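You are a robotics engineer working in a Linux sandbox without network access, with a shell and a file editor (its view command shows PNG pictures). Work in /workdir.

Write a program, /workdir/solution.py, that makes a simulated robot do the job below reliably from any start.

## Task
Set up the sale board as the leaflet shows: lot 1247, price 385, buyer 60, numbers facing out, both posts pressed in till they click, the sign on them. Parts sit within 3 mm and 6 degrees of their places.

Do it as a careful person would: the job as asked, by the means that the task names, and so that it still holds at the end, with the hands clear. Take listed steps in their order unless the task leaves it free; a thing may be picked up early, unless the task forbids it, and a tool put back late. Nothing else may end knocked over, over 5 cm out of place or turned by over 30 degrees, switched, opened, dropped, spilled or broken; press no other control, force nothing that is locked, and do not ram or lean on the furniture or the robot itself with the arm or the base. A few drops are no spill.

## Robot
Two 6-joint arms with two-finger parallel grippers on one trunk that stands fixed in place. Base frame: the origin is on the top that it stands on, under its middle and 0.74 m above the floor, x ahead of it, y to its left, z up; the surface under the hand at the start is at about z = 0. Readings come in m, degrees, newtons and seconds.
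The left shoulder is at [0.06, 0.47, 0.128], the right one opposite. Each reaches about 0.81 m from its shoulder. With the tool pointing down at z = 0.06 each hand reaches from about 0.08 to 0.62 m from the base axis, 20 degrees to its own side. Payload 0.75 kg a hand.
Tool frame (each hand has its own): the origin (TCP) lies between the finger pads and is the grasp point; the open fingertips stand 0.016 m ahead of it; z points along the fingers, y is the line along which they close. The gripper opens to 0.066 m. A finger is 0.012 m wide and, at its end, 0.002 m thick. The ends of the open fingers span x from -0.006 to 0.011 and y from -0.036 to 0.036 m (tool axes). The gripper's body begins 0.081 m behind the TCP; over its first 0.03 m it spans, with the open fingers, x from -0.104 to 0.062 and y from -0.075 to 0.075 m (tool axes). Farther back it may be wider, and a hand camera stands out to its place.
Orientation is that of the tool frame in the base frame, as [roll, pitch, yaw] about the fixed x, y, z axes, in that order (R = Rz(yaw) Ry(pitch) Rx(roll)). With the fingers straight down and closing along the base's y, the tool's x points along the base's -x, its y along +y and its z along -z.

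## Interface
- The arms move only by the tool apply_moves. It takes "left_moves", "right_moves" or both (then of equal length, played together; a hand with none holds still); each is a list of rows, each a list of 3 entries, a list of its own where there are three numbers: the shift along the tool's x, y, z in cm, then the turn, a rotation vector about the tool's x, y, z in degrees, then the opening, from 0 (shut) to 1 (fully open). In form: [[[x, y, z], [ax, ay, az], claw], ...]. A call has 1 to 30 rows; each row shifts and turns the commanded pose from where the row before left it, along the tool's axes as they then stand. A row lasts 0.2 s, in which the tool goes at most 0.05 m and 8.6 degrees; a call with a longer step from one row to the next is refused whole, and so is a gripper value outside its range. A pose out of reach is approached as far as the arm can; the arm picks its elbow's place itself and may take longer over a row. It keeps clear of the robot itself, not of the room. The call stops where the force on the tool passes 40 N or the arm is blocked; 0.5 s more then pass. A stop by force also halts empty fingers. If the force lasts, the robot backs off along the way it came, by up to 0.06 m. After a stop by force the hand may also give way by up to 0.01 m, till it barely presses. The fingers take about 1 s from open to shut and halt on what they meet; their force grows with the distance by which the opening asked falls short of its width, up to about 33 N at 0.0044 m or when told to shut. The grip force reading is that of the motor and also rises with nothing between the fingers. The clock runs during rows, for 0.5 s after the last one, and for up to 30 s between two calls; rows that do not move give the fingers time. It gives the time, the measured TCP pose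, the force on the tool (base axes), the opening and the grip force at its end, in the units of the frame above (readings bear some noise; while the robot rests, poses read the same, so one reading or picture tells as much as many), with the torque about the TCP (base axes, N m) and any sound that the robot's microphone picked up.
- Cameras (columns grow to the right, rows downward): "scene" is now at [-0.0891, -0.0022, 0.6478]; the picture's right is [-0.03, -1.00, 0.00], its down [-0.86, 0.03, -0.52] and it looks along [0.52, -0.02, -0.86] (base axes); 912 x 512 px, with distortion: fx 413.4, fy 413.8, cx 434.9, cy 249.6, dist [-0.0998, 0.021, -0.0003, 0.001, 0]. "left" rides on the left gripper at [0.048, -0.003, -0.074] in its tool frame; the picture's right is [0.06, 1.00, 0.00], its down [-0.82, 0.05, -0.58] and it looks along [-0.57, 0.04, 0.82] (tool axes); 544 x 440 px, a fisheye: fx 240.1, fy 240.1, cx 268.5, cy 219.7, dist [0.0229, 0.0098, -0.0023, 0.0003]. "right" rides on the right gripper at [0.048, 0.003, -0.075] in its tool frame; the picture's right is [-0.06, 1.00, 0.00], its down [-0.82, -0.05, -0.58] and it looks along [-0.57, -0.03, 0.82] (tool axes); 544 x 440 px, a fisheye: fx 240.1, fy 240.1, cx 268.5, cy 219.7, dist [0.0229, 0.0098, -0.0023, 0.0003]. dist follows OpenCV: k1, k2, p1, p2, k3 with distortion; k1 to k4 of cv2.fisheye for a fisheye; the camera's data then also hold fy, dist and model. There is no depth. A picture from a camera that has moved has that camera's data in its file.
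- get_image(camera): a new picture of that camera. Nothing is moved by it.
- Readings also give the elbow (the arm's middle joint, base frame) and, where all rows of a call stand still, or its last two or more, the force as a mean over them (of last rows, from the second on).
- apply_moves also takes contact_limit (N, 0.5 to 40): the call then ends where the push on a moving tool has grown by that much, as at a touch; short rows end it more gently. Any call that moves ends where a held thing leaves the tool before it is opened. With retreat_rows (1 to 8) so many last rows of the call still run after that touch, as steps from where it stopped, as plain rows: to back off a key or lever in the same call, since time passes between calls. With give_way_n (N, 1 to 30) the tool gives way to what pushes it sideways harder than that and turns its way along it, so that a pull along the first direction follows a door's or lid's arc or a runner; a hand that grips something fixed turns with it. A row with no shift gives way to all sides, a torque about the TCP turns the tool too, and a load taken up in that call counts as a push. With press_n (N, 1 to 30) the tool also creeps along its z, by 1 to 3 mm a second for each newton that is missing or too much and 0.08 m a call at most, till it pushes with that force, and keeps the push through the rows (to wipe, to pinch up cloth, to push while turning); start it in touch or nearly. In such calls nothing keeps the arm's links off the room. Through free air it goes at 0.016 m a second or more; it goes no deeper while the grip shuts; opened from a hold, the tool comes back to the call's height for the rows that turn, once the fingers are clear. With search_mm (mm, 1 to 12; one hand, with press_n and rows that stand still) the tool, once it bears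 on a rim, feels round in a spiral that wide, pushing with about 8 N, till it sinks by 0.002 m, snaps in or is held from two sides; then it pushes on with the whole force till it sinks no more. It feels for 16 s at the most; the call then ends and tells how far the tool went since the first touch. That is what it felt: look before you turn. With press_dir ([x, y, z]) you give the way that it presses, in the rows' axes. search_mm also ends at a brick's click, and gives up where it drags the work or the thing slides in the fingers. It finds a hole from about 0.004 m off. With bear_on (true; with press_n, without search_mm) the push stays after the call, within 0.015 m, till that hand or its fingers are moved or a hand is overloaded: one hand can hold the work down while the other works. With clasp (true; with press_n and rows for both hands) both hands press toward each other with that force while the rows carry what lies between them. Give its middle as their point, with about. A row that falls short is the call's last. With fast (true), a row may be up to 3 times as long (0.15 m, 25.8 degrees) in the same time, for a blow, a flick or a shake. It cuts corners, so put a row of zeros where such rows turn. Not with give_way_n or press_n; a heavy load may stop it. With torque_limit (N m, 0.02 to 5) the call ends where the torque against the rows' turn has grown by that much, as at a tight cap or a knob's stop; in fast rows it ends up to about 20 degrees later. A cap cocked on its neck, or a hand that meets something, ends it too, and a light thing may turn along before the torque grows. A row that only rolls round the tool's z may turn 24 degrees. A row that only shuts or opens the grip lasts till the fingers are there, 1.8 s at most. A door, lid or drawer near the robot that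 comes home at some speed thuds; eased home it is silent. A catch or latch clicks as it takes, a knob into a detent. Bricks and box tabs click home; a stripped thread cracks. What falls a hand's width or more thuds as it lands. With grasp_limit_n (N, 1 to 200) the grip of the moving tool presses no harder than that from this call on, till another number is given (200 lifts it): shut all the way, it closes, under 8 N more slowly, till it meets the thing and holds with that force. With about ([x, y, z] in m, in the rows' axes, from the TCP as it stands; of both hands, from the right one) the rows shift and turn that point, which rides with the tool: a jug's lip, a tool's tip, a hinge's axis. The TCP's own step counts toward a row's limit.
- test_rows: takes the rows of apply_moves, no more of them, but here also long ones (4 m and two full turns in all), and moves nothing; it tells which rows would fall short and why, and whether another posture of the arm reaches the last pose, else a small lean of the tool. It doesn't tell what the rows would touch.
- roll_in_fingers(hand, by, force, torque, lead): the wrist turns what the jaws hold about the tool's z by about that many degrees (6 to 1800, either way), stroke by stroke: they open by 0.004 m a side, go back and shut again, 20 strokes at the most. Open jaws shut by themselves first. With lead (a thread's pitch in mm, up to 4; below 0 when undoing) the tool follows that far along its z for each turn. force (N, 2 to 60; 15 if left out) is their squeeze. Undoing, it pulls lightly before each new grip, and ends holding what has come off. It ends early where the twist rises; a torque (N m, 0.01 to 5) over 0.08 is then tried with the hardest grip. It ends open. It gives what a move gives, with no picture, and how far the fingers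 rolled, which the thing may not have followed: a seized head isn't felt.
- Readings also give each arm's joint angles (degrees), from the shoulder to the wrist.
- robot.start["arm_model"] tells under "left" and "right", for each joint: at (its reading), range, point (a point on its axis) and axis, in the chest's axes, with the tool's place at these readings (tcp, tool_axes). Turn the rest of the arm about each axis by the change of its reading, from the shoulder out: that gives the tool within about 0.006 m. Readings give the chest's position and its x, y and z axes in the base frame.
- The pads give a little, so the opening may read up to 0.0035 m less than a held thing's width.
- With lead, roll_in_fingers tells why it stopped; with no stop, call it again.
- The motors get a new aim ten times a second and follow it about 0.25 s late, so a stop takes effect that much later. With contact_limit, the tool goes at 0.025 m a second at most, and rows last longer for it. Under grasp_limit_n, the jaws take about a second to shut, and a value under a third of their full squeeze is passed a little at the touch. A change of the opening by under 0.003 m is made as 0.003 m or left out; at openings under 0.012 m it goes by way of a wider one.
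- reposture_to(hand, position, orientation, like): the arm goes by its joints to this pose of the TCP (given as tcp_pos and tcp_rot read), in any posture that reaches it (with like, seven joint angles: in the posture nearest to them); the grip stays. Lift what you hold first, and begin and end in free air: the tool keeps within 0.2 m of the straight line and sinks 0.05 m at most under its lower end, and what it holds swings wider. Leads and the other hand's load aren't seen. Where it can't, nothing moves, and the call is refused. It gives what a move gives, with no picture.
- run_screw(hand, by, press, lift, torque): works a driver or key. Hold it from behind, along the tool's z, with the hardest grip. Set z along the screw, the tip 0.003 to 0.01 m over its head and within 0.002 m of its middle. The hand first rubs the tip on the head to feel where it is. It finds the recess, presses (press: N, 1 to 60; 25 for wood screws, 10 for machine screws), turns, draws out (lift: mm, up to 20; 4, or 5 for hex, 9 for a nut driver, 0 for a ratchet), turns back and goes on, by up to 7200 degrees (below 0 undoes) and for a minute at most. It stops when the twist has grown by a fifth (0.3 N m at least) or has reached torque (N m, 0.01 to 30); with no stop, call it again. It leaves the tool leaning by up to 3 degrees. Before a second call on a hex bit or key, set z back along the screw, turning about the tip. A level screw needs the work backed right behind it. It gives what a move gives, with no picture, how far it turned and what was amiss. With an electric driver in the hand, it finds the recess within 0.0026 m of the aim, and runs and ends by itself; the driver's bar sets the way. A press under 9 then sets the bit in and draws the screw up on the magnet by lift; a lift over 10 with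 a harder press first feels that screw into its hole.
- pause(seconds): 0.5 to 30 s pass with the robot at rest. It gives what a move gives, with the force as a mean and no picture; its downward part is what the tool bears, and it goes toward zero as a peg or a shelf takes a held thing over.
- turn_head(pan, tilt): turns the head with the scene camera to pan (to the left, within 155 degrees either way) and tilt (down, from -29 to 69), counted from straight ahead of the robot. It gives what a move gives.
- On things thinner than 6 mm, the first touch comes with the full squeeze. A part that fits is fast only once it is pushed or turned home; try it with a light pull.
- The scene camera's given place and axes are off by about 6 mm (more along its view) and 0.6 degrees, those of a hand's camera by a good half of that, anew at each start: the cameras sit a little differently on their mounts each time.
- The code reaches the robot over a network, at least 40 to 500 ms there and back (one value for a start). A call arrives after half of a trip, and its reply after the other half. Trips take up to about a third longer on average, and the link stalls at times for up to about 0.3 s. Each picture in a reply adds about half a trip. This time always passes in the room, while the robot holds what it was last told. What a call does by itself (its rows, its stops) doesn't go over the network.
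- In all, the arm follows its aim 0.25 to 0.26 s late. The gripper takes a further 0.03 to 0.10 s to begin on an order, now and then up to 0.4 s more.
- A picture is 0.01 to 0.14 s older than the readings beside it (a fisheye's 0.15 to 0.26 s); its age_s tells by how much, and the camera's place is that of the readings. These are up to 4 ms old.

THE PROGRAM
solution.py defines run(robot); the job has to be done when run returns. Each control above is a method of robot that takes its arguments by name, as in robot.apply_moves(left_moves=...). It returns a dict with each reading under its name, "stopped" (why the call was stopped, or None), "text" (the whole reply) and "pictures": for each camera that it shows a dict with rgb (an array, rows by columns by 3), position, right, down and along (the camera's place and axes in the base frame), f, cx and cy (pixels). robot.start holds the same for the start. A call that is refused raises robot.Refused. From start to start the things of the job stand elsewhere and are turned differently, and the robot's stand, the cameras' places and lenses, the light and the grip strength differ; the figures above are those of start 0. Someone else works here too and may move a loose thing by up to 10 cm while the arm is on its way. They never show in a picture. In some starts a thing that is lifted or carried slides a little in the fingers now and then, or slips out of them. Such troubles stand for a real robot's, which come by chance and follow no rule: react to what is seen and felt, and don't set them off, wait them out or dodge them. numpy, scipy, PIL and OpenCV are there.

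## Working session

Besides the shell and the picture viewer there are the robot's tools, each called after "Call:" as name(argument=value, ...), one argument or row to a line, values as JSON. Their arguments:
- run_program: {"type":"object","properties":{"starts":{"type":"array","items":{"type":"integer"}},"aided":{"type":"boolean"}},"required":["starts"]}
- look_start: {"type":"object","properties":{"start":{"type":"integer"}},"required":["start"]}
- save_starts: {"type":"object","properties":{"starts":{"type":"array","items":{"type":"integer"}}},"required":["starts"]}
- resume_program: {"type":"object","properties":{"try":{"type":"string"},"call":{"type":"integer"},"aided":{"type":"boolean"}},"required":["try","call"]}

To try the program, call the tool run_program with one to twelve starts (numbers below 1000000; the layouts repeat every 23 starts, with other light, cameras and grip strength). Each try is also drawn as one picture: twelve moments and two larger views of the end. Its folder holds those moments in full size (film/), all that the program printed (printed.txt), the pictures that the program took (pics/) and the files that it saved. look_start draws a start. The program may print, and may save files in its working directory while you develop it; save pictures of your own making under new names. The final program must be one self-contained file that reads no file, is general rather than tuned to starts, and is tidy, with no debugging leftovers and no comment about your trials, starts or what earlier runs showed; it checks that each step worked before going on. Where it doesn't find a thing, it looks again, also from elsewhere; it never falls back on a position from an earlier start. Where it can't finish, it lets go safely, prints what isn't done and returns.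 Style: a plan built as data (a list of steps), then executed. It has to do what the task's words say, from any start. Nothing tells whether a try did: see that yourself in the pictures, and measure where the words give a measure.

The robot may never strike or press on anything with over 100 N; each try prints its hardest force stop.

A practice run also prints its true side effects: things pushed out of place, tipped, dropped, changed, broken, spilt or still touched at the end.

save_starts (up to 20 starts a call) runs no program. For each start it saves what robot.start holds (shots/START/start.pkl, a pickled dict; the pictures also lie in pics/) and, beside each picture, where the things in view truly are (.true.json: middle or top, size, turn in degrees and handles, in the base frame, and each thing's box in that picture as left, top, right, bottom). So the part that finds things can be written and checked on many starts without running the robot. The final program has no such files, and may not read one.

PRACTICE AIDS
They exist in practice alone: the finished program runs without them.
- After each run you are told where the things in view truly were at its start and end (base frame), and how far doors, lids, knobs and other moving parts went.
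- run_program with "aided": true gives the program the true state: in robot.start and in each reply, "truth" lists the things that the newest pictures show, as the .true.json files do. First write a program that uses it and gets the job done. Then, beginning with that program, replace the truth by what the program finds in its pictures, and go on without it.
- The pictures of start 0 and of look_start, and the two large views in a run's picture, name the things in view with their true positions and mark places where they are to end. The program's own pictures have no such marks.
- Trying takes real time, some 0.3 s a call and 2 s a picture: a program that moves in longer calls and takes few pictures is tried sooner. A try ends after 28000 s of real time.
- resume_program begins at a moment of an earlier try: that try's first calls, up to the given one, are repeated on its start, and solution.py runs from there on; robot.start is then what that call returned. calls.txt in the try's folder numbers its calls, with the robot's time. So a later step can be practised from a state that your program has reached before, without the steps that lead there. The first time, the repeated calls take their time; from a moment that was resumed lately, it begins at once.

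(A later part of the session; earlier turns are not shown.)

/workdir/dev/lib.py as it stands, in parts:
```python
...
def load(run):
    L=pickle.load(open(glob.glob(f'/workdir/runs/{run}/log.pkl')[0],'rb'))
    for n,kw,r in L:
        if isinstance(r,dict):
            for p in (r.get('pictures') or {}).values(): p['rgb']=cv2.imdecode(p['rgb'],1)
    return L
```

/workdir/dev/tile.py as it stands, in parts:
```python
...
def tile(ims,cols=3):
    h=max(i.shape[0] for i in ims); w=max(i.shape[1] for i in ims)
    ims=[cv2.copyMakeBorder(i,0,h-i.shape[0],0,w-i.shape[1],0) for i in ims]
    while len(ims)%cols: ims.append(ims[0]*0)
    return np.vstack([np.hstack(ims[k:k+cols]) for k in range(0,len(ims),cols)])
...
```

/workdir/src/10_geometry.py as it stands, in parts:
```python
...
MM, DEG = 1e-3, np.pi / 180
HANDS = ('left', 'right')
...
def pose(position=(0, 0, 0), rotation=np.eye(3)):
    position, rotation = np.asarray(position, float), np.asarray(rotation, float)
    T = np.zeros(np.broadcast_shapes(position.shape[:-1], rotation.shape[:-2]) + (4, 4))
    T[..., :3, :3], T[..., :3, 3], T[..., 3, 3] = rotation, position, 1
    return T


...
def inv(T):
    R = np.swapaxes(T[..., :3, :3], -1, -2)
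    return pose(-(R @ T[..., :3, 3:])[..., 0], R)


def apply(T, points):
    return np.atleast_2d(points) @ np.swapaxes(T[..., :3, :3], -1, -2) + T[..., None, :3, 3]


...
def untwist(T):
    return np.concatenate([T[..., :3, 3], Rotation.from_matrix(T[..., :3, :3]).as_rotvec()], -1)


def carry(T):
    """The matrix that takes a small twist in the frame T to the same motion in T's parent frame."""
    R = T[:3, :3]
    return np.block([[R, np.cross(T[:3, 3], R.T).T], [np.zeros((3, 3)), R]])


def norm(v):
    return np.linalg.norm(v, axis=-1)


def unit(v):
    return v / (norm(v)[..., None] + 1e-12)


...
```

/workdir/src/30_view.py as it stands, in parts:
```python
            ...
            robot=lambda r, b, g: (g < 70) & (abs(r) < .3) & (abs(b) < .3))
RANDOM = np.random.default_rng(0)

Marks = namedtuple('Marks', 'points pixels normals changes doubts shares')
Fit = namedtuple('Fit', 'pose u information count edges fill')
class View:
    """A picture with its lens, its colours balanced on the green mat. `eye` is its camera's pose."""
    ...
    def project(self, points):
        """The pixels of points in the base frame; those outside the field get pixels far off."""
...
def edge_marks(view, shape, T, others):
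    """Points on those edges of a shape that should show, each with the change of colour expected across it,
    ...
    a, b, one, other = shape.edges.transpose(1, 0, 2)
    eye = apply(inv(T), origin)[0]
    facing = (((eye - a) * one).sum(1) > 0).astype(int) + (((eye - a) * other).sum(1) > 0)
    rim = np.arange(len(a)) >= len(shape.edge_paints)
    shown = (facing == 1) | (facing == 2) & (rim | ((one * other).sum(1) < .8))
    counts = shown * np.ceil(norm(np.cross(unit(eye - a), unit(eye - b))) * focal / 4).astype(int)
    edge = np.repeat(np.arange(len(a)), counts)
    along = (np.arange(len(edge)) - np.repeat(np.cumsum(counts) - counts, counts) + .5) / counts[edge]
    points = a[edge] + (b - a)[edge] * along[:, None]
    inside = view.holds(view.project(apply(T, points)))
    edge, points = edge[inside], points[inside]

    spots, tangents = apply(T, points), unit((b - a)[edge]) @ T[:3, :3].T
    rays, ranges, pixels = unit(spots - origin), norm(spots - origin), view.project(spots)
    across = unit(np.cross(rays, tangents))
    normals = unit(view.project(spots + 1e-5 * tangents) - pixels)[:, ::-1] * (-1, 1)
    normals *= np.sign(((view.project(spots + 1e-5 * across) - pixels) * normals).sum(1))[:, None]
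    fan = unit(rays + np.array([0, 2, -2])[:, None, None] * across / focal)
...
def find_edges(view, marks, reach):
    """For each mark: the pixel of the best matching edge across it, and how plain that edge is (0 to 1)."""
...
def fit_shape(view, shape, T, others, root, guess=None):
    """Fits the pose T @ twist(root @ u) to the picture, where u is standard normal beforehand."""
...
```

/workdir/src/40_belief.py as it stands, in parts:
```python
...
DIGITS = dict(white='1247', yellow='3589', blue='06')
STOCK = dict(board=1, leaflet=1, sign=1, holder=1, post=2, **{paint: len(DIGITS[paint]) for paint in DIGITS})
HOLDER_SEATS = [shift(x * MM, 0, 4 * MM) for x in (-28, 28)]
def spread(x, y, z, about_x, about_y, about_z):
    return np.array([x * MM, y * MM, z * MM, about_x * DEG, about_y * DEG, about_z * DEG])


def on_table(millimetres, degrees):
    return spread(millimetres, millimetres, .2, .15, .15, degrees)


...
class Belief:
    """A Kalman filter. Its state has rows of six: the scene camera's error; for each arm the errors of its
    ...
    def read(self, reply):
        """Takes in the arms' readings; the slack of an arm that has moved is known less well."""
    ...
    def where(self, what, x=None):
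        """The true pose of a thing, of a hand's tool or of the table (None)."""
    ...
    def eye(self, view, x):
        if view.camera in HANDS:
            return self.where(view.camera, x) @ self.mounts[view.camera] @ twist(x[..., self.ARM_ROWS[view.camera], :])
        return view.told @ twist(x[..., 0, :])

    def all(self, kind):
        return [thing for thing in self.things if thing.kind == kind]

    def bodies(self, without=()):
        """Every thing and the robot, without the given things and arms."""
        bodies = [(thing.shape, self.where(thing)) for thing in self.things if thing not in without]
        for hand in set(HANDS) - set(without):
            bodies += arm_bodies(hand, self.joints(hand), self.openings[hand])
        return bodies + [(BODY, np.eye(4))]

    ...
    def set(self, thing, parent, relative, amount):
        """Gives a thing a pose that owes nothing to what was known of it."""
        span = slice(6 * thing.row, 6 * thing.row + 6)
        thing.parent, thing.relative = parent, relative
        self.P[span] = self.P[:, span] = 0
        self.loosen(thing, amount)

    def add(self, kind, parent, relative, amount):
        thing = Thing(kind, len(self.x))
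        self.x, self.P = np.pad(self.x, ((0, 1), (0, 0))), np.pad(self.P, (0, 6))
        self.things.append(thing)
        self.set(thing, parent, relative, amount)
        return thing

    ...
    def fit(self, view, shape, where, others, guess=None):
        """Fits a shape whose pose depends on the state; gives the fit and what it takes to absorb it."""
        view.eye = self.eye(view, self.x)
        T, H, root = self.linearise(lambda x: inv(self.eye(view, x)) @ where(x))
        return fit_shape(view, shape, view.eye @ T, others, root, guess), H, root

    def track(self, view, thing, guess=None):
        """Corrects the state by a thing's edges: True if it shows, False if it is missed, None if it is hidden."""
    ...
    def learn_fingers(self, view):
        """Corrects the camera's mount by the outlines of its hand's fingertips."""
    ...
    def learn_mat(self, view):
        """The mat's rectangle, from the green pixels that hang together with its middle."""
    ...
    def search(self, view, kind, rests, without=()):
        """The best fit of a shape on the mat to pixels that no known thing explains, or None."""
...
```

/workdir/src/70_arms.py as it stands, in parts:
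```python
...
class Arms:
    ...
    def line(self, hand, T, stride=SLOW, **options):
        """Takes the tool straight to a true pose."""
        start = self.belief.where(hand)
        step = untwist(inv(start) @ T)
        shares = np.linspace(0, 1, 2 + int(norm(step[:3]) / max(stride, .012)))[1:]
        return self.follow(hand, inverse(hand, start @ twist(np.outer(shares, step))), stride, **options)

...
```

```bash
cd /workdir; cat src/60_paths.py src/70_arms.py; for f in dev/lib.py dev/hook.py dev/build.py dev/fake.py dev/p_survey.py dev/feas.py; do echo "#### $f"; cat $f; done
```

```text
# ---------------------------------------------------------------- paths

DOWN = turn(1, np.pi)
PARKED = {hand: inverse(hand, pose(SHOULDER[hand] + (.19, 0, .18)) @ DOWN) for hand in HANDS}
ARM_POINTS = [(1, np.outer([.7, 1], ELBOW)), (2, np.outer(np.linspace(.05, .3, 6), UP))]
ARM_RADIUS, TRAVEL_ROOM = 48 * MM, 20 * MM
EFFORT = np.array([.45, .45, .35, .2, .25, .12])


class Room:
    """All that one arm has to keep clear of, but for the given things; what the hand holds goes with it."""

    def __init__(self, belief, hand, without=(), extra=()):
        held = [thing for thing in belief.things if thing.parent == hand]
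        (_, right, _), (far, left, _) = belief.mat.min(0) / MM, belief.mat.max(0) / MM
        walls = Shape([(box(-500, 1000, -1000, 1000, -100, 0), 'mat'), (box(far, far + 200, -900, 900, 0, 900), 'mat'),
                       (box(-400, far, right - 200, right, 0, 900), 'mat'),
                       (box(200, far, left + 80, left + 300, 0, 280), 'mat')])
        self.hand = hand
        self.solids = Solids(belief.bodies([hand, *held, *without]) + [(walls, np.eye(4)), *extra])
        self.load = np.vstack([np.zeros((0, 3))] + [apply(thing.relative, thing.shape.outline) for thing in held])

    def clearance(self, q, opening, loaded=True):
        """The least room that the arm has at each of the joint angles q."""
        frames, load = links(self.hand, np.atleast_2d(q)), self.load[:len(self.load) * loaded]
        hand = np.vstack([GRIPPER + np.outer(GRIPPER_SIDE * opening / 2, (0, 1, 0)), load])
        arm = np.concatenate([apply(frames[k], points) for k, points in ARM_POINTS], 1)
        room = self.solids.distance(apply(frames[-1], hand), .04) - np.pad(GRIPPER_ROOM, (0, len(load)))
        return np.minimum(room.min(1), self.solids.distance(arm, .08).min(1) - ARM_RADIUS)

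    def route(self, start, goal, opening):
        """The shortest free way, as joint angles, among those over raised and drawn-in postures."""
        ends = np.array([start, goal])
        at_ends, known = self.clearance(ends, opening), {}
        postures = [[end] + self.ways_out(end) for end in ends]

        def free(a, b):
            key = a.tobytes() + b.tobytes()
            if key not in known:
                q = np.linspace(a, b, 3 + int(norm((b - a) * EFFORT) / .012))
                needed = np.minimum((at_ends + .15 * norm((q[:, None] - ends) * EFFORT)).min(1), TRAVEL_ROOM)
                known[key] = (self.clearance(q, opening) > needed - 2 * MM).all()
            return known[key]

        ways = [[start, a, b, goal] for a in postures[0] for b in postures[1]]
        ways += [[start, a, c, d, b, goal] for a in postures[0][1:4] for b in postures[1][1:4]
                 for c in postures[0][-3:] for d in postures[1][-3:]]
        ways = [[q for q, after in zip(way, way[1:] + [None]) if q is not after] for way in ways]
        for way in sorted(ways, key=lambda way: norm(np.diff(way, axis=0) * EFFORT).sum() + .02 * len(way)):
            if all(free(a, b) for a, b in zip(way, way[1:])):
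                return way[1:]
        return None

    def ways_out(self, q):
        T = forward(self.hand, q)
        moved = [shift(z=.03) @ T, T @ shift(z=-.04), shift(z=.07) @ T, shift(z=.12) @ T, shift(z=.19) @ T]
        ways = [inverse(self.hand, T) for T in moved] + [q - np.array([0, lean, 0, 0, 0, 0]) * DEG for lean in (14, 30)]
        ways += [np.r_[q[0], np.array(posture) * DEG, q[5]] for posture in ((-12, 85, 0, 100), (-38, 112, 0, 100))]
        return list(np.clip(ways, np.minimum(JOINT_LOW, q), np.maximum(JOINT_HIGH, q)))


def stations(belief, hands, spots, normals, close):
    """Hands and joint angles, the best first, from which a camera sees spots that face along the normals.
    A spot counts in full when it is seen as large as from straight ahead at the distance `close`."""
    ranked = []
    for hand in hands:
        near = spots[RANDOM.integers(len(spots), size=12000)] * (1, 1, 0)
        places = near + RANDOM.uniform((-1, -1, 0), (1, 1, 1), near.shape) * (close, close, .21) + .12 * UP
        leans = twist(RANDOM.normal(size=(len(near), 6)) * (0, 0, 0, .4, .4, 0))
        q = inverse(hand, pose(places) @ leans @ turn(2, RANDOM.uniform(-np.pi, np.pi, len(near))) @ DOWN)
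        q = q[(leeway(q) > 5 * DEG) & (abs(q[:, 3]) < 60 * DEG)]
        eyes = forward(hand, q) @ belief.mounts[hand]
        seen, toward = unit(apply(inv(eyes), spots)), eyes[:, None, :3, 3] - spots
        merits = np.clip((unit(toward) * normals).sum(-1) * close / norm(toward), 0, 1)
        merits *= (seen[..., 1] < -.17) & (seen[..., 2] > .68)
        merits /= 1 + .3 * norm((q - belief.joints(hand)) * EFFORT)[:, None]
        room, order = Room(belief, hand), np.argsort(-merits.sum(1))[:150]
        for k in order[room.clearance(q[order], FULL_OPENING) > 24 * MM][:40] if len(q) else ():
            unhidden = room.solids.cast(eyes[k, :3, 3], -unit(toward[k]))[0] > norm(toward[k]) - 3 * MM
            ranked.append((merits[k] @ unhidden, hand, q[k]))
    return [(hand, q) for merit, hand, q in sorted(ranked, key=lambda entry: -entry[0]) if merit > 0]
# ---------------------------------------------------------------- moving

STIFFNESS = np.array([60, 255, 225, 90, 150, 10])
FAST, BRISK, SLOW = .045, .015, .006


class Arms:
    """Moves the hands through true poses, making up for the joints' errors and for their friction."""

    def __init__(self, robot, belief):
        self.robot, self.belief, self.reply = robot, belief, robot.start
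        self.orders = {hand: None for hand in HANDS}
        self.claws = {hand: 1. for hand in HANDS}
        self.trims = {hand: np.zeros((2, 6)) for hand in HANDS}
        self.rising = {hand: np.zeros(6, bool) for hand in HANDS}
        self.unsure = set(HANDS)

    def take_in(self, reply):
        self.reply = reply
        self.belief.read(reply)
        return reply

    def lag(self, hand, q, rising):
        """By how much each joint comes to rest beyond its order, after it has risen or fallen."""
        weight = weight_moments(hand, q)[1]
        usual = np.where(rising, [-.12, .04 * weight, 0, -.22, -.22, -.22], [.12, .24 * weight, .7, .22, .22, .22])
        return usual * DEG + self.trims[hand][rising.astype(int), np.arange(6)]

    def settle(self, hand):
        """In free air: makes the order known again after a call that changed it."""
        if hand in self.unsure:
            q = self.belief.angles[hand]
            T = forward(hand, q - self.lag(hand, q, np.ones(6, bool)) / 2 - self.lag(hand, q, np.zeros(6, bool)) / 2)
            self.take_in(self.robot.reposture_to(
                hand=hand, position=T[:3, 3].tolist(), like=self.reply[hand + '_joint angles'],
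                orientation=Rotation.from_matrix(T[:3, :3]).as_euler('xyz', True).tolist()))
            self.orders[hand] = T
            self.unsure.discard(hand)

    def rows(self, hand, orders):
        rows, T = [], self.orders[hand]
        for target in orders:
            step = untwist(inv(T) @ target)
            step = np.r_[np.round(step[:3] * 100, 2), np.round(step[3:] / DEG, 1)] + 0.
            T = T @ twist(step * np.repeat([.01, DEG], 3))
            rows.append(([step[:3].tolist(), step[3:].tolist(), self.claws[hand]], T))
        return rows

    def send(self, hand, orders, **options):
        """Plays the orders; gives the last reply. A stop or a pose out of reach ends them early."""
        rows = self.rows(hand, orders)
        for first in range(0, len(rows), 30):
            moves, reached = zip(*rows[first:first + 30])
            reply = self.take_in(self.robot.apply_moves(**{hand + '_moves': list(moves)}, **options))
            self.orders[hand] = reached[-1]
            if reply['stopped'] or 'press_n' in options or any('out of reach' in key for key in reply):
                self.orders[hand] = tool_reading(reply, hand)
                self.unsure.add(hand)
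                break
        return self.reply

    def orders_for(self, hand, way, stride, push=np.zeros(3)):
        """The orders that lead through true joint angles; where a joint turns back, its play is taken up first."""
        here, order, rising = self.belief.angles[hand], inverse(hand, self.orders[hand]), self.rising[hand].copy()
        orders, lag = [], here - order
        for n, q in enumerate(way):
            there = q - self.belief.joint_error(hand, q - self.belief.joint_error(hand, q))
            moving = abs(there - here) > .06 * DEG
            rising = np.where(moving, there > here, rising)
            taken_up = np.where(moving, self.lag(hand, here, rising), lag)
            stops = [here - lag - .8 * (taken_up - lag)] if abs(taken_up - lag).max() > .5 * DEG else []
            lag = np.where(moving, self.lag(hand, there, rising), lag)
            strain = jacobian(hand, q)[:3].T @ push / STIFFNESS * (n + 1) / len(way)
            for stop, longest in zip(stops + [there - lag + strain], [FAST] * len(stops) + [stride]):
                probe = forward(hand, np.linspace(order, stop, 9))
                steps = untwist(inv(probe[:-1]) @ probe[1:]) * 8
                count = np.ceil(max(norm(steps[:, :3]).max() / longest, norm(steps[:, 3:]).max() / (8 * DEG), 1))
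                orders += list(forward(hand, np.linspace(order, stop, int(count) + 1)[1:]))
                order = stop
            here = there
        return orders, rising

    def follow(self, hand, way, stride, free=True, push=np.zeros(3), **options):
        """Goes through true joint angles and rests. In free air it learns how the joints lag."""
        orders, rising = self.orders_for(hand, way, stride, push)
        before = self.belief.angles[hand]
        reply = self.send(hand, orders + orders[-1:], **options)
        q, self.rising[hand] = self.belief.angles[hand], rising
        if free and hand not in self.unsure and stride < FAST:
            miss = q - inverse(hand, self.orders[hand]) - self.lag(hand, q, rising)
            moved = np.where(rising, q - before, before - q) > .3 * DEG
            self.trims[hand][rising.astype(int), np.arange(6)] += .25 * moved * np.clip(miss, -DEG, DEG)
        return reply

    def line(self, hand, T, stride=SLOW, **options):
        """Takes the tool straight to a true pose."""
        start = self.belief.where(hand)
        step = untwist(inv(start) @ T)
        shares = np.linspace(0, 1, 2 + int(norm(step[:3]) / max(stride, .012)))[1:]
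        return self.follow(hand, inverse(hand, start @ twist(np.outer(shares, step))), stride, **options)

    def open_to(self, hand, opening):
        self.claws[hand] = round(min(opening / FULL_OPENING, 1.), 3)
        return self.send(hand, [self.orders[hand]])

    def travel(self, hand, q, opening=None):
        """Takes a free way to true joint angles; an empty hand opens or shuts to `opening` on the way."""
        self.settle(hand)
        widest = max(self.belief.openings[hand], opening or 0)
        way = Room(self.belief, hand).route(self.belief.joints(hand), q, widest)
        if way is None:
            raise Trouble(f'no free way for the {hand} hand')
        if opening is not None:
            self.claws[hand] = round(min(opening / FULL_OPENING, 1.), 3)
        reply = self.follow(hand, way, FAST)
        if reply['stopped']:
            raise Trouble(f'the {hand} hand was stopped on its way: {reply["stopped"]}')

    def park(self, hand):
        if norm((self.belief.joints(hand) - PARKED[hand]) * EFFORT) > .02:
            self.travel(hand, PARKED[hand])

    def draw_in(self, hand):
        """Parks a hand before anything is known of the table: first up and in, then round."""
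        self.settle(hand)
        q = self.belief.joints(hand)
        self.follow(hand, [np.r_[q[0], PARKED[hand][1:]], PARKED[hand]], FAST)
#### dev/lib.py
import glob,sys,time,pickle,json
sys.path.insert(0,'/workdir/dev')
for _f in sorted(glob.glob('/workdir/src/*.py')): exec(compile(open(_f).read(),_f,'exec'))
np.set_printoptions(precision=2,suppress=True,linewidth=200)
WORDS=dict(zero='0',one='1',two='2',three='3',four='4',five='5',six='6',seven='7',eight='8',nine='9')
def true_things(lst):
    out=[]
    for t in lst:
        n=t['name']; d=None
        if n.startswith('figure') and n.split()[1] in WORDS:
            d=WORDS[n.split()[1]]; k=[p for p in DIGITS if d in DIGITS[p]][0]
        else: k={'stepped board':'board','red sign':'sign','brass post':'post','post holder':'holder','leaflet':'leaflet'}.get(n)
        if k and t['centre'][1]<.62: out.append((k,d,shift(*t['centre'][:2],t['foot_top_z'][0])@turn(2,t['yaw']*DEG),t))
    return out
def shot_truth(i):
    out={}
    for c in ['scene','left','right']:
        for e in true_things(json.load(open(f'/workdir/shots/{i}/pics/000_{c}.true.json'))['things']): out[e[0],e[1],tuple(np.round(e[2][:2,3],2))]=e
    return list(out.values())
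def yaw(T): return np.degrees(np.arctan2(T[1,0],T[0,0]))
def overlay(view,belief,k=1,things=None):
    im=cv2.resize(np.clip(view.rgb[:,:,::-1],0,255).astype(np.uint8),None,fx=k,fy=k,interpolation=cv2.INTER_CUBIC)
    view.eye=belief.eye(view,belief.x)
    for t in things or belief.things:
        m=edge_marks(view,t.shape,belief.where(t),belief.bodies([t]))
        if len(m.points)==0: continue
        f,p=find_edges(view,m,2); good=(p>.15)&(norm(f-m.pixels)<1.1)
        for uv,g in zip(m.pixels,good): cv2.circle(im,tuple(np.round(((uv+.5)*k-.5)*16).astype(int)),12,(255,0,255) if g else (0,0,255),-1,cv2.LINE_AA,4)
    return im
from tile import tile
def load(run):
    L=pickle.load(open(glob.glob(f'/workdir/runs/{run}/log.pkl')[0],'rb'))
    for n,kw,r in L:
        if isinstance(r,dict):
            for p in (r.get('pictures') or {}).values(): p['rgb']=cv2.imdecode(p['rgb'],1)
    return L
#### dev/hook.py


# ================= development hook (not in the final program) =================
import pickle as _pickle, time as _time, traceback as _traceback
_LOG = []
_STATE = {}


class _Logged:
    def __init__(self, robot):
        self._robot, self.start, self.Refused = robot, self._strip(robot.start), robot.Refused
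        self._note('start', {}, robot.start)

    def _strip(self, reply):
        return {k: v for k, v in reply.items() if k != 'truth'}

    def _note(self, name, kw, reply):
        r = dict(reply) if isinstance(reply, dict) else reply
        if isinstance(r, dict) and r.get('pictures'):
            r['pictures'] = {c: {k: (cv2.imencode('.png', v)[1] if k == 'rgb' else v) for k, v in p.items()} for c, p in r['pictures'].items()}
        _LOG.append((name, kw, r))
        _STATE['n'] = len(_LOG) - 1
        if isinstance(r, dict):
            _STATE['t'] = r.get('t', _STATE.get('t'))
            if 'truth' in r: _STATE['truth'] = r['truth']

    def __getattr__(self, name):
        def call(**kw):
            try:
                reply = getattr(self._robot, name)(**kw)
            except self.Refused as e:
                self._note(name, kw, 'REFUSED ' + str(e)); note('REFUSED', name, e)
                raise
            self._note(name, kw, reply)
            odd = {k: v for k, v in reply.items() if (k in ('stopped', 'heard') or 'reach' in k) and v}
            if odd: note(name, odd)
            if len(_LOG) % 40 == 0: _pickle.dump(_LOG, open('log.pkl', 'wb'))
            return self._strip(reply)
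        return call


def note(*a):
    with open('notes.txt', 'a') as f: print('[%s t=%s]' % (_STATE.get('n'), _STATE.get('t')), *a, file=f)


_run = run


def run(robot):
    np.set_printoptions(precision=2, suppress=True, linewidth=200)
    t0 = _time.process_time()
    try:
        _run(_Logged(robot))
    except Exception:
        print(_traceback.format_exc())
    finally:
        print('calls', len(_LOG), 'pictures', sum(1 for e in _LOG if e[0] == 'get_image'), 't', _STATE.get('t'), 'cpu %.0f' % (_time.process_time() - t0))
        _pickle.dump(_LOG, open('log.pkl', 'wb'))
#### dev/build.py
"""build.py [final] [probe file]: lines ending in '#dev' are dropped in the final program"""
import glob,sys,re
parts=[open(f).read().strip('\n') for f in sorted(glob.glob('/workdir/src/*.py'))]
s='\n\n\n'.join(parts)+'\n'
if 'final' in sys.argv: s=''.join(l for l in s.splitlines(True) if not l.rstrip().endswith('#dev'))
else:
    for f in sys.argv[1:]: s+='\n\n'+open(f).read()
    s+=open('/workdir/dev/hook.py').read()
open('/workdir/solution.py','w').write(s); compile(s,'solution.py','exec'); print(len(s.splitlines()),'lines')
#### dev/fake.py
"""a robot that only moves (perfectly) and shows the start's scene picture"""
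import pickle,sys,numpy as np
sys.path.insert(0,'/workdir'); import solution as S
from scipy.spatial.transform import Rotation
class Fake:
    class Refused(Exception): pass
    def __init__(s,i): s.start=pickle.load(open(f'/workdir/shots/{i}/start.pkl','rb')); s.T={h:S.tool_reading(s.start,h) for h in S.HANDS}; s.w={h:.066 for h in S.HANDS}; s.t=0
    def reply(s):
        r=dict(s.start,pictures={},t=round(s.t,1))
        for h in S.HANDS: r[h+'_tcp_pos']=s.T[h][:3,3]; r[h+'_tcp_rot']=Rotation.from_matrix(s.T[h][:3,:3]).as_euler('xyz',True); r[h+'_gripper_width']=s.w[h]
        return r
    def reposture_to(s,hand,position,orientation,like): s.T[hand]=S.pose(position,Rotation.from_euler('xyz',orientation,True).as_matrix()); return s.reply()
    def apply_moves(s,**kw):
        for h in S.HANDS:
            for p,r,c in kw.get(h+'_moves',[]):
                assert np.linalg.norm(p)<=5 and np.linalg.norm(r)<=8.6,(p,r)
                s.T[h]=s.T[h]@S.twist(np.r_[np.array(p)/100,np.radians(r)]); s.w[h]=c*.066; s.t+=.2
        s.t+=.5; return s.reply()
    def get_image(s,camera): return dict(pictures={camera:s.start['pictures'][camera]},stopped=None)
if __name__=='__main__': S.run(Fake(int(sys.argv[1])))
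#### dev/p_survey.py
def run(robot):
    B=Belief(robot.start); A=Arms(robot,B)
    for h in HANDS: A.draw_in(h)
    def look(cam):
        v=View(cam,robot.get_image(camera=cam)['pictures'][cam],B.balances,B.mat); txt=[]
        if B.mat is None: B.learn_mat(v)
        if cam in HANDS and cam not in done: B.learn_fingers(v); done.add(cam)
        for t in list(B.things):
            r=B.track(v,t)
            if r is not None: txt.append('%s%s %d %.2f %.2f'%('' if r else '!!',t.kind,t.fit.count,t.fit.edges,t.fit.fill))
        for kind in STOCK:
            while kind!='post' and len(B.all(kind))<STOCK[kind]:
                T=B.search(v,kind,[np.eye(4)])
                if T is None: break
                t=B.add(kind,None,T[0],on_table(25,15)); r=B.track(v,t,T[1])
                txt.append('+%s%s %d %.2f %.2f'%('' if r else '!!',t.kind,t.fit.count,t.fit.edges,t.fit.fill))
                if kind=='holder':
                    for S in HOLDER_SEATS: B.add('post',t,S,spread(.5,.5,.5,.7,.7,.1))
        note(cam,'; '.join(txt))
    done=set(); look('scene')
    if not B.all('leaflet'): B.add('leaflet',None,shift(B.mat.max(0)[0]-.13,-.38)@turn(2,-90*DEG),on_table(25,5))
    T=B.where(B.all('board')[0]); spots=apply(T,np.array([[x,y,z] for x in(-150,0,150) for y,z in((-80,22),(-20,60),(90,98))])*MM)
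    for h in HANDS:
        S=stations(B,[h],spots,np.tile(UP,(9,1)),.25)
        if S: A.travel(h,S[0][1]); look(h)
        blocks=[t for t in B.things if t.kind in DIGITS and (B.where(t)[1,3]>0)==(h=='left')]
        for k in RANDOM.permutation(len(blocks))[:4]:
            t=blocks[k]; T=B.where(t); side=1 if RANDOM.random()<.5 else -1
            S=stations(B,[h],apply(T,np.array([[0,0,56],[0,9,30],[0,-9,30]])*MM),np.array([UP,T[:3,1],-T[:3,1]]),.07)
            if S: A.travel(h,S[0][1]); look(h)
        A.park(h)
    look('scene')
#### dev/feas.py
import sys,time
exec(open('/workdir/src/10_geometry.py').read()); exec(open('/workdir/src/20_shapes.py').read())
from kin import truth
print(len(GRIPPER))
NAMES=dict(one='white',two='white',four='white',seven='white',three='yellow',eight='yellow',five='yellow',six='blue',zero='blue',nine='yellow')
def layout(i):
    t=truth(i); W={}
    P=lambda a,z=0:shift(*a['centre'][:2],z)@turn(2,a['yaw']*DEG)
    t.setdefault('leaflet',dict(centre=[.59,-.37],yaw=-90)); t.setdefault('figure nine block',dict(centre=[.305,.273],yaw=-90))
    W['board']=(BOARD,P(t['stepped board'])); W['sign']=(SIGN,P(t['red sign'])); W['leaflet']=(LEAFLET,P(t['leaflet']))
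    ps=[v for k,v in t.items() if 'brass' in k]
    for k,p in enumerate(ps): W['post%d'%k]=(POST,P(p,.004))
    W['holder']=(HOLDER,P(dict(centre=np.mean([p['centre'] for p in ps],0),yaw=ps[0]['yaw'])))
    for n,c in NAMES.items(): W[n]=(BLOCKS[c],P(t[f'figure {n} block']))
    W['body']=(BODY,np.eye(4)); return W
DOWN=turn(1,np.pi)
def grasps(kind):
    out=[]
    tilts=np.arange(-70,71,10)
    if kind=='block': A=[((0,0,.045),0,0)]; yaws=(0,180)
    if kind=='sign': A=[((x,0,.034),0,abs(x)*500) for x in(0,-.025,.025,-.05,.05)]; yaws=(0,180)
    if kind=='post': A=[((0,0,.062),0,0)]; yaws=range(0,360,30)
    if kind=='pin': A=[((0,0,.086),0,0)]; yaws=range(0,360,30)
    for a,_,c in A:
        for y in yaws:
            for t in tilts: out.append((pose(a)@turn(2,y*DEG)@turn(1,t*DEG)@DOWN@pose(-PAD),abs(t)+c,t,a[0]))
    return out
def feasible(W,name,T,G,width,lift,hands=HANDS):
    S=Solids([v for k,v in W.items() if k!=name]); out={}
    Ts=T@np.array([g[0] for g in G]); pts=GRIPPER+np.outer(GRIPPER_SIDE*(width/2+.005),[0,1,0])
    ok={h:(leeway(inverse(h,Ts))>0)&(leeway(inverse(h,shift(z=lift)@Ts))>0) for h in hands}
    for k in np.flatnonzero(np.any(list(ok.values()),0)):
        p=apply(Ts[k],pts); c=(np.minimum(S.distance(p),p[:,2])-GRIPPER_ROOM).min()
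        if c>.002:
            for h in hands:
                if ok[h][k]: out[h[0],k]=G[k][1]
    return out
def study(W,verbose=True):
    W=dict(W); B=W['board'][1]; txt=[]; worst=0
    seats=[(n,B@shift(x*MM,y*MM,(z-14)*MM),'block',.018,.04) for n,(x,y,z) in zip(NAMES,sum(POCKETS.values(),[]))]
    seats+=[('post%d'%k,B@shift(x*MM,y*MM,.073),'post',.014,.04) for k,(x,y,z) in enumerate(HOLES)]+[('sign',B@shift(0,.084,.15),'sign',.018,.03)]
    for n,T,kind,w,lift in seats:
        G=grasps(kind); a=feasible(W,n,W[n][1],G,w,.04); b=feasible(W,n,T,G,w,lift)
        if kind=='post': both=[(max(a[i],b[j]),i[0]) for i in a for j in b if i[0]==j[0] and G[i[1]][2]==G[j[1]][2]]
        else: both=[(a[k],k[0]) for k in a if k in b]
        f=lambda d:'%s%d'%min(((k[0],v) for k,v in d.items()),key=lambda e:e[1]) if d else 'XXX'
        txt.append(('%s%d'%min(both)[::-1] if both and min(both)[0]<=max(30,min(a.values()),min(b.values())) else f(a)+'>'+f(b)).ljust(8))
        W[n]=(W[n][0],T)
    return ' '.join(txt)
if __name__=='__main__':
    for i in range(23):
        W=layout(i); B=W['board'][1]; t=time.time()
        print('%2d (%.2f,%5.2f,%4.0f)'%(i,B[0,3],B[1,3],np.degrees(np.arctan2(B[1,0],B[0,0]))),study(W))
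    print(time.time()-t)
```

View /workdir/start0/pics/000_scene.png

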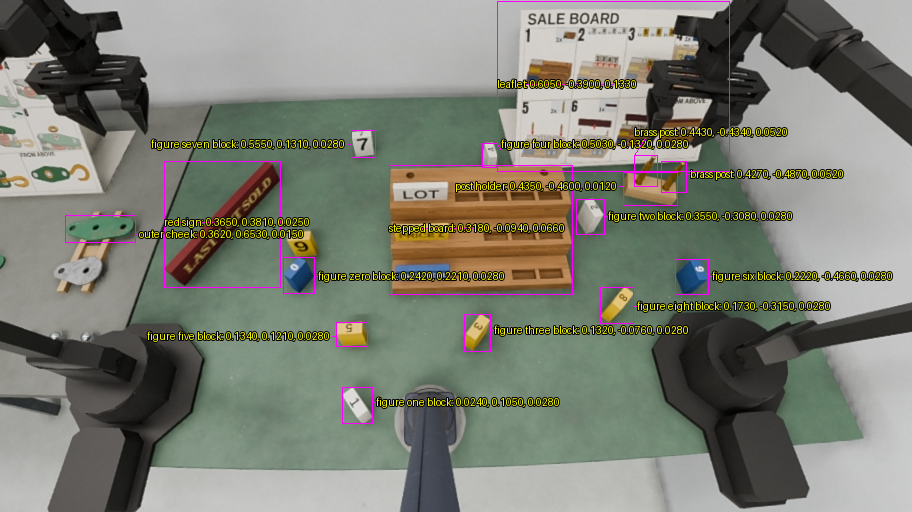

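```bash
cd /workdir; cat dev/tile.py; ls runs/011_start0 runs/011_start0/pics | head -60; cat runs/011_start0/notes.txt | cut -c1-260; python dev/feas.py 2>&1 | tail -26
```

```text
import sys,cv2,numpy as np
def tile(ims,cols=3):
    h=max(i.shape[0] for i in ims); w=max(i.shape[1] for i in ims)
    ims=[cv2.copyMakeBorder(i,0,h-i.shape[0],0,w-i.shape[1],0) for i in ims]
    while len(ims)%cols: ims.append(ims[0]*0)
    return np.vstack([np.hstack(ims[k:k+cols]) for k in range(0,len(ims),cols)])
if __name__=='__main__':
    ims=[]
    for f in sys.argv[2:]:
        i=cv2.imread(f); cv2.putText(i,f.split('/')[-1],(4,16),0,.55,(0,0,255),1); ims.append(i)
    cv2.imwrite('/workdir/dev/v.png',tile(ims,int(sys.argv[1])))
runs/011_start0:
calls.txt
film
film.png
log.pkl
pics
printed.txt
solution.py

runs/011_start0/pics:
000_left.json
000_left.png
000_right.json
000_right.png
000_scene.json
000_scene.png
006_scene.json
006_scene.png
009_left.json
009_left.png
011_left.json
011_left.png
015_left.json
015_left.png
019_left.json
019_left.png
021_left.json
021_left.png
026_right.json
026_right.png
028_right.json
028_right.png
031_right.json
031_right.png
034_right.json
034_right.png
036_right.json
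036_right.png
039_scene.json
039_scene.png
636
 0 (0.32,-0.09, -90) r10      r0       r0       l20>r0   r0       r0       r10      r0       l0>r0    r20      r0       l0>r0   
 1 (0.32,-0.01, -90) l10      r0       r0       r0       l10      r0       l0>r0    r0       l0>r0    r0>l0    r0       l0>r20  
 2 (0.35, 0.05,-177) l10      r10      r0       l0       l0       l0       l0       r0>l0    l0       r20      r0       l0>r10  
 3 (0.39,-0.04,  93) r0       r0       l0       l0       l20      r20      l0       r0>l10   l0       r0       r20      l20     
 4 (0.54,-0.02,  -1) l40      r0>XXX   r0>XXX   l0>XXX   l0>XXX   r0>XXX   l0>XXX   r0>XXX   l0>XXX   r30      r0>l60   l40     
 5 (0.44, 0.04,-168) l0>r30   r20      r10      l0>r0    l0       l0       l0       l0       l0       r50      r0       l0>r20  
 6 (0.28,-0.04,  31) l0       r0       r10      l30      l0>r0    r0       l0>r10   r0       l0>r0    r0       r30      l0      
 7 (0.30,-0.06, -90) l10      r0       r0       r10      l20      r0       l0>r0    r0       l0>r0    r30      r0       l30     
 8 (0.26, 0.06, -90) l0       r10      r0       l20      l0       r0       l10>r0   r30>l0   l0       r0>l0    r0       l0      
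 9 (0.45, 0.01,  -2) l10      l0>l30   r0>l40   l0>XXX   l0>XXX   r0>XXX   l0>XXX   r20      l0>XXX   r30      r0>l30   l10     
10 (0.32,-0.01,  35) l0       r10      r20      l0       l0>r0    r10      l0>XXX   r0       l0>r20   r0       r0>l0    l0      
11 (0.32,-0.07,  87) l0>r0    r0       r0       l0       r0       r0       l0       r10      l0       r0       r10      l25     
12 (0.36,-0.05,   3) l10      r10      r20      l0>r30   l0>r0    r0       l0>r10   r0       l0>r0    r0       r0>l20   l10     
13 (0.30,-0.08, -88) l20      r0       r0       l0>r0    l20      XXX>r0   l0>r0    r0       l0>r0    r20      r0       l0>r0   
14 (0.41,-0.03, 157) r10      r0       r0       l0       l10      r0>l0    l0       r0>l0    l0       r0       r0       l0>r0   
15 (0.38,-0.10, -83) l30      r0       r0       l0>r0    l0>r0    r0       r0       r0       l0>r0    r30      r0       l0>r20  
16 (0.24,-0.07,  91) l20      r0       r0       r0       l20>l0   r0       l0       r0       l0       r0       r0       l20     
17 (0.29, 0.03, -95) l0       r0       r0       l30      l0       r10      l0>r0    r0       l10      r0>l0    r0       l20     
18 (0.34,-0.04,-101) r10      r0       r0       l0>r0    r0       r0       l0>r0    r0       l0>r0    r0>l10   r0       l0>r10  
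19 (0.29,-0.07, 177) l0>r0    r0       r0       l0>r0    l40>r0   r0       l20>l0   XXX>l0   l0       r0       r0       l0>r0   
20 (0.27,-0.06,   3) l0       r0       r0       l0>r10   l0>r0    r0       l0>r0    r0       l0>r0    r0       r20      l0      
21 (0.39,-0.07, -88) l30      r0       r0       r0       l0>r0    r0       l0>r0    r0       l0>r0    r0>l20   r0       l0>r30  
22 (0.36, 0.01,  99) l10      r10      r0>l0    l0       l0       r0>l0    l0       r0>l0    l0       r0       r30      l0      
0.48657822608947754cat: runs/011_start0/notes.txt: No such file or directory
```

```bash
cd /workdir; cat > dev/replay.py <<'EOF'
"""replays survey logs offline"""
from lib import *
def replay(run,cb=None,quiet=True):
    L=load(run); B=Belief(L[0][2]); done=set(); stats=[]
    for n,(name,kw,r) in enumerate(L[1:],1):
        if not isinstance(r,dict): continue
        if name!='get_image': B.read(r); continue
        cam=kw['camera']; v=View(cam,r['pictures'][cam],B.balances,B.mat); v.n=n; v.truth=r.get('truth')
        if B.mat is None: B.learn_mat(v)
        if cam in HANDS and cam not in done: B.learn_fingers(v); done.add(cam)
        res={}
        for t in list(B.things):
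            if t.kind=='leaflet' and cam!='scene': continue
            res[t]=B.track(v,t)
            if res[t] is not None: stats.append((run,n,cam,t.kind,res[t],t.fit.count,t.fit.edges,t.fit.fill,norm(B.where(t)[:3,3]-v.eye[:3,3])))
        for kind in STOCK:
            while kind!='post' and len(B.all(kind))<STOCK[kind] and not(kind=='leaflet' and cam!='scene'):
                T=B.search(v,kind,[np.eye(4)])
                if T is None: break
                t=B.add(kind,None,T[0],on_table(25,15)); res[t]=B.track(v,t,T[1])
                if kind=='holder':
                    for S in HOLDER_SEATS: B.add('post',t,S,spread(.5,.5,.5,.7,.7,.1))
        if cb: cb(B,v,res)
    return B,stats
if __name__=='__main__':
    crops=[]
    def cb(B,v,res):
        for t,r in res.items():
            if r is False and v.camera!='scene' and len(crops)<200:
                v.eye=B.eye(v,B.x); c=v.project(apply(B.where(t),t.shape.middle))[0]
                im=cv2.resize(np.clip(v.rgb[:,:,::-1],0,255).astype(np.uint8),None,fx=2,fy=2,interpolation=cv2.INTER_CUBIC)
                m=edge_marks(v,t.shape,t.fit.pose,B.bodies([t]))
                if len(m.points)==0: continue
                f,p=find_edges(v,m,2); good=(p>.15)&(norm(f-m.pixels)<1.1)
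                for uv,g,pp in zip(m.pixels,good,p): cv2.circle(im,tuple(np.round(((uv+.5)*2-.5)*16).astype(int)),14,(255,0,255) if g else (0,0,255) if pp>.15 else (0,255,255),-1,cv2.LINE_AA,4)
                c=m.pixels.mean(0)*2; im=cv2.getRectSubPix(im,(260,260),tuple(map(float,c)))
                cv2.putText(im,'%s %d %s %d %.2f %.2f'%(run[9:],v.n,t.kind,t.fit.count,t.fit.edges,t.fit.fill),(2,12),0,.42,(0,0,255),1); crops.append(im)
    S=[]
    for i in map(int,sys.argv[1:]):
        run='011_start%d'%i; S+=replay(run,cb)[1]
    for k in STOCK:
        s=[e for e in S if e[3]==k and e[2]!='scene']
        if s: print(k,len(s),'missed',sum(not e[4] for e in s),'edges pct',np.percentile([e[6] for e in s],[2,10,25,50]))
    print(len(crops))
    if crops: cv2.imwrite('/workdir/dev/v.png',tile(crops[:24],6))
EOF
time python dev/replay.py 0 1 3 4 6 7
```

```text
board 34 missed 2 edges pct [0.55 0.85 0.88 0.93]
sign 21 missed 1 edges pct [0.42 0.67 0.92 0.97]
holder 16 missed 0 edges pct [0.75 0.85 0.93 0.97]
post 30 missed 3 edges pct [0.46 0.52 0.58 0.65]
white 86 missed 10 edges pct [0.27 0.51 0.64 0.78]
yellow 70 missed 3 edges pct [0.41 0.64 0.78 0.89]
blue 44 missed 3 edges pct [0.5  0.66 0.73 0.91]
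22
real	0m41.124s
user	0m41.032s
sys	0m0.682s
```

View /workdir/dev/v.png

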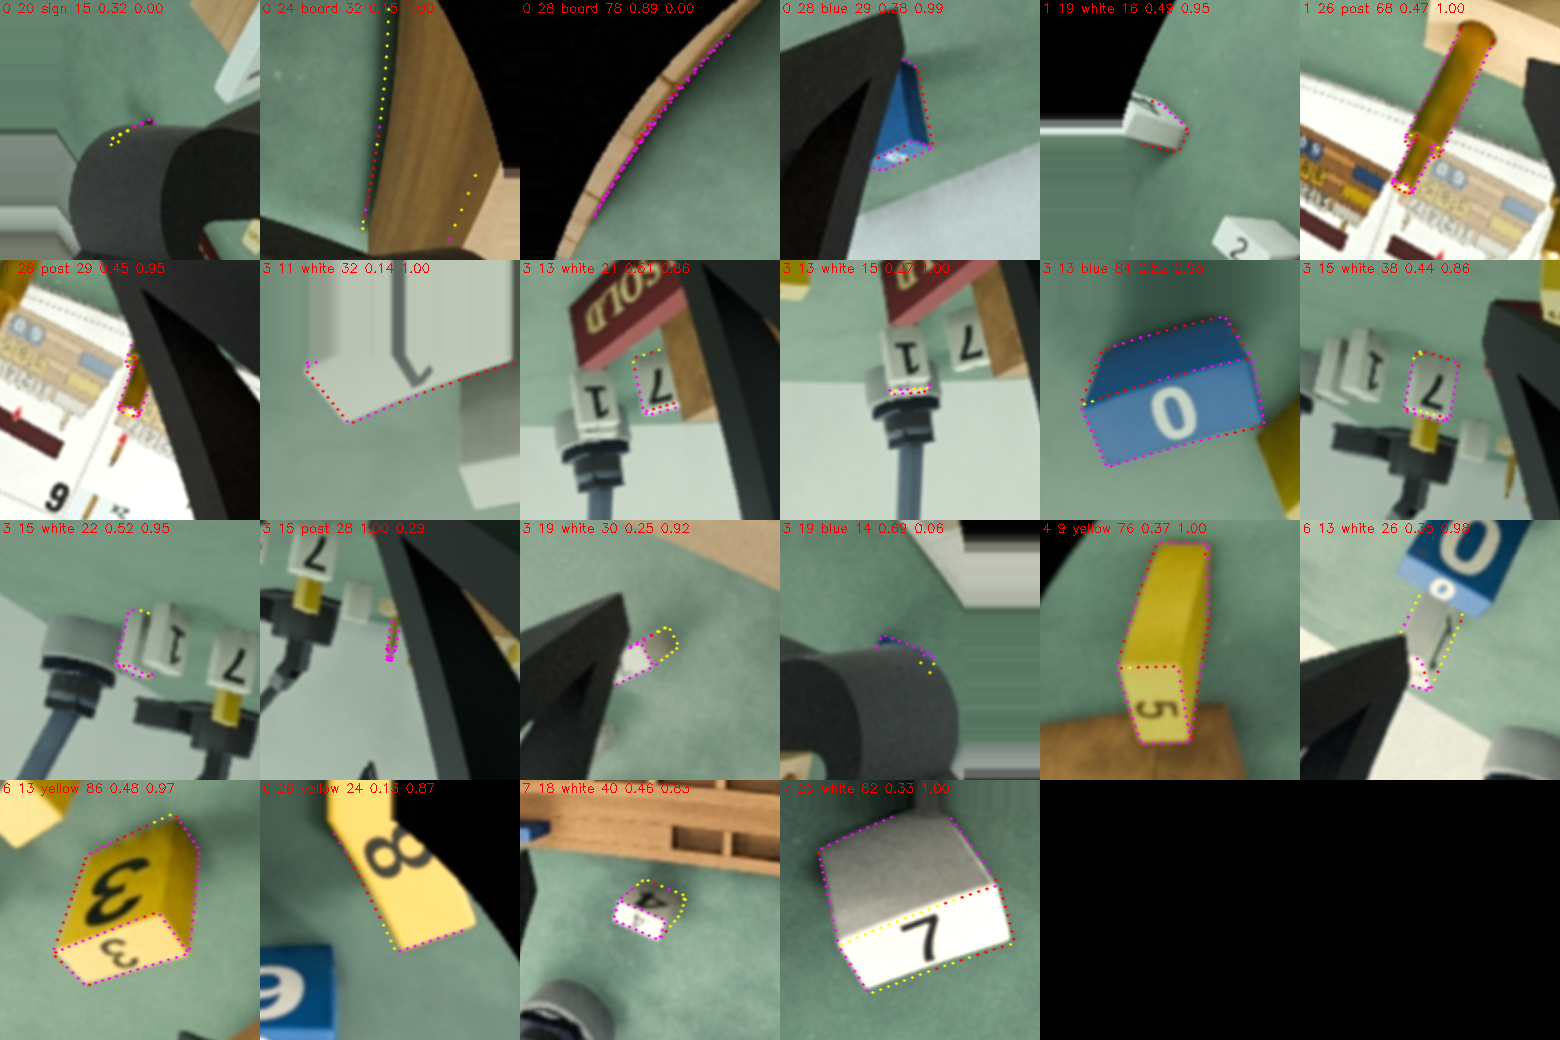

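```bash
cd /workdir; python - <<'EOF'
import re
s=open('src/30_view.py').read()
s=s.replace("""    points = a[edge] + (b - a)[edge] * along[:, None]
    inside =""","""    bisector, grazed = one + other, unit(np.cross(b - a, eye - a))
    grazed = np.where(facing[:, None] == 1, grazed * np.sign((grazed * bisector).sum(1))[:, None], unit(bisector))
    eased = EASED * (grazed - 2 * bisector / norm(bisector)[:, None] ** 2)
    points = (a + eased)[edge] + (b - a)[edge] * along[:, None]
    inside =""")
s=s.replace("RANDOM = np.random.default_rng(0)\n","RANDOM = np.random.default_rng(0)\nEASED = 1.5 * MM\n")
open('src/30_view.py','w').write(s)
EOF
cat > dev/e1.py <<'EOF'
import lib
from replay import *
rows=[]
def cb(B,v,res):
    if v.camera=='scene': return
    v.eye=B.eye(v,B.x)
    for t,r in res.items():
        if r is None or t.fit.count<60: continue
        T=t.fit.pose; rng=norm(apply(T,t.shape.middle)[0]-v.eye[:3,3])
        if rng>(.16 if t.kind in DIGITS else .25): continue
        oth=B.bodies([t]); root=carry(inv(T)@pose(apply(T,t.shape.middle)[0]))*spread(4,4,4,3,3,3); out=[]
        for e in ES:
            lib.EASED=e*MM
            f=fit_shape(v,t.shape,T,oth,root,T)
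            if f is None: break
            m=edge_marks(v,t.shape,f.pose,oth); p,pl=find_edges(v,m,3); d=((m.pixels-p)*m.normals).sum(1)[pl>.5]
            out.append(np.sqrt(np.mean(np.minimum(d*d,2))))
        lib.EASED=1.5*MM
        if len(out)==len(ES): rows.append((t.kind,out))
ES=(0,1,1.5,2,2.5,3,4)
for i in (0,1,3,4,6,7,9): replay('011_start%d'%i,cb)
for k in STOCK:
    a=np.array([o for kk,o in rows if kk==k])
    if len(a): print(k,len(a),a.mean(0).round(3).tolist())
EOF
python dev/e1.py
```

```text
board 5 [0.687, 0.67, 0.659, 0.703, 0.726, 0.716, 0.773]
holder 7 [0.247, 0.2, 0.207, 0.235, 0.383, 0.412, 0.379]
post 6 [0.716, 0.784, 0.775, 0.739, 0.611, 0.551, 0.452]
white 16 [0.342, 0.367, 0.427, 0.42, 0.424, 0.376, 0.318]
yellow 9 [0.337, 0.323, 0.346, 0.358, 0.344, 0.243, 0.253]
blue 9 [0.421, 0.322, 0.302, 0.362, 0.448, 0.308, 0.281]
```

```bash
cd /workdir; cat > dev/e2.py <<'EOF'
import lib
from replay import *
crops=[]
def cb(B,v,res):
    if v.camera=='scene': return
    v.eye=B.eye(v,B.x)
    for t,r in res.items():
        if r is None or t.fit.count<75 or t.kind not in DIGITS: continue
        T=t.fit.pose; rng=norm(apply(T,t.shape.middle)[0]-v.eye[:3,3])
        if rng>.16: continue
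        oth=B.bodies([t]); root=carry(inv(T)@pose(apply(T,t.shape.middle)[0]))*spread(4,4,4,3,3,3)
        lib.EASED=0
        G=T
        for _ in range(3): f=fit_shape(v,t.shape,T,oth,root,G); G=f.pose
        m=edge_marks(v,t.shape,f.pose,oth); p,pl=find_edges(v,m,3); d=((m.pixels-p)*m.normals).sum(1)
        k=3; im=cv2.resize(np.clip(v.rgb[:,:,::-1],0,255).astype(np.uint8),None,fx=k,fy=k,interpolation=cv2.INTER_CUBIC)
        for uv,n,dd,pp in zip(m.pixels,m.normals,d,pl):
            a=((uv+.5)*k-.5); b=a-n*dd*k*6
            cv2.line(im,tuple(np.round(a*16).astype(int)),tuple(np.round(b*16).astype(int)),(0,0,255) if pp>.5 else (0,255,255),1,cv2.LINE_AA,4)
        im=cv2.getRectSubPix(im,(390,390),tuple(map(float,m.pixels.mean(0)*k)))
        cv2.putText(im,'%d uu %.0f d %s'%(v.n,t.fit.u@t.fit.u,(untwist(inv(T)@G)*np.repeat([1000,1/DEG],3)).round(1)),(2,12),0,.42,(0,0,255),1); crops.append(im)
        lib.EASED=1.5*MM
for i in (0,1,3,4,6,7): replay('011_start%d'%i,cb)
print(len(crops)); cv2.imwrite('/workdir/dev/v.png',tile(crops[:12],4))
EOF
python dev/e2.py
```

```text
18
```

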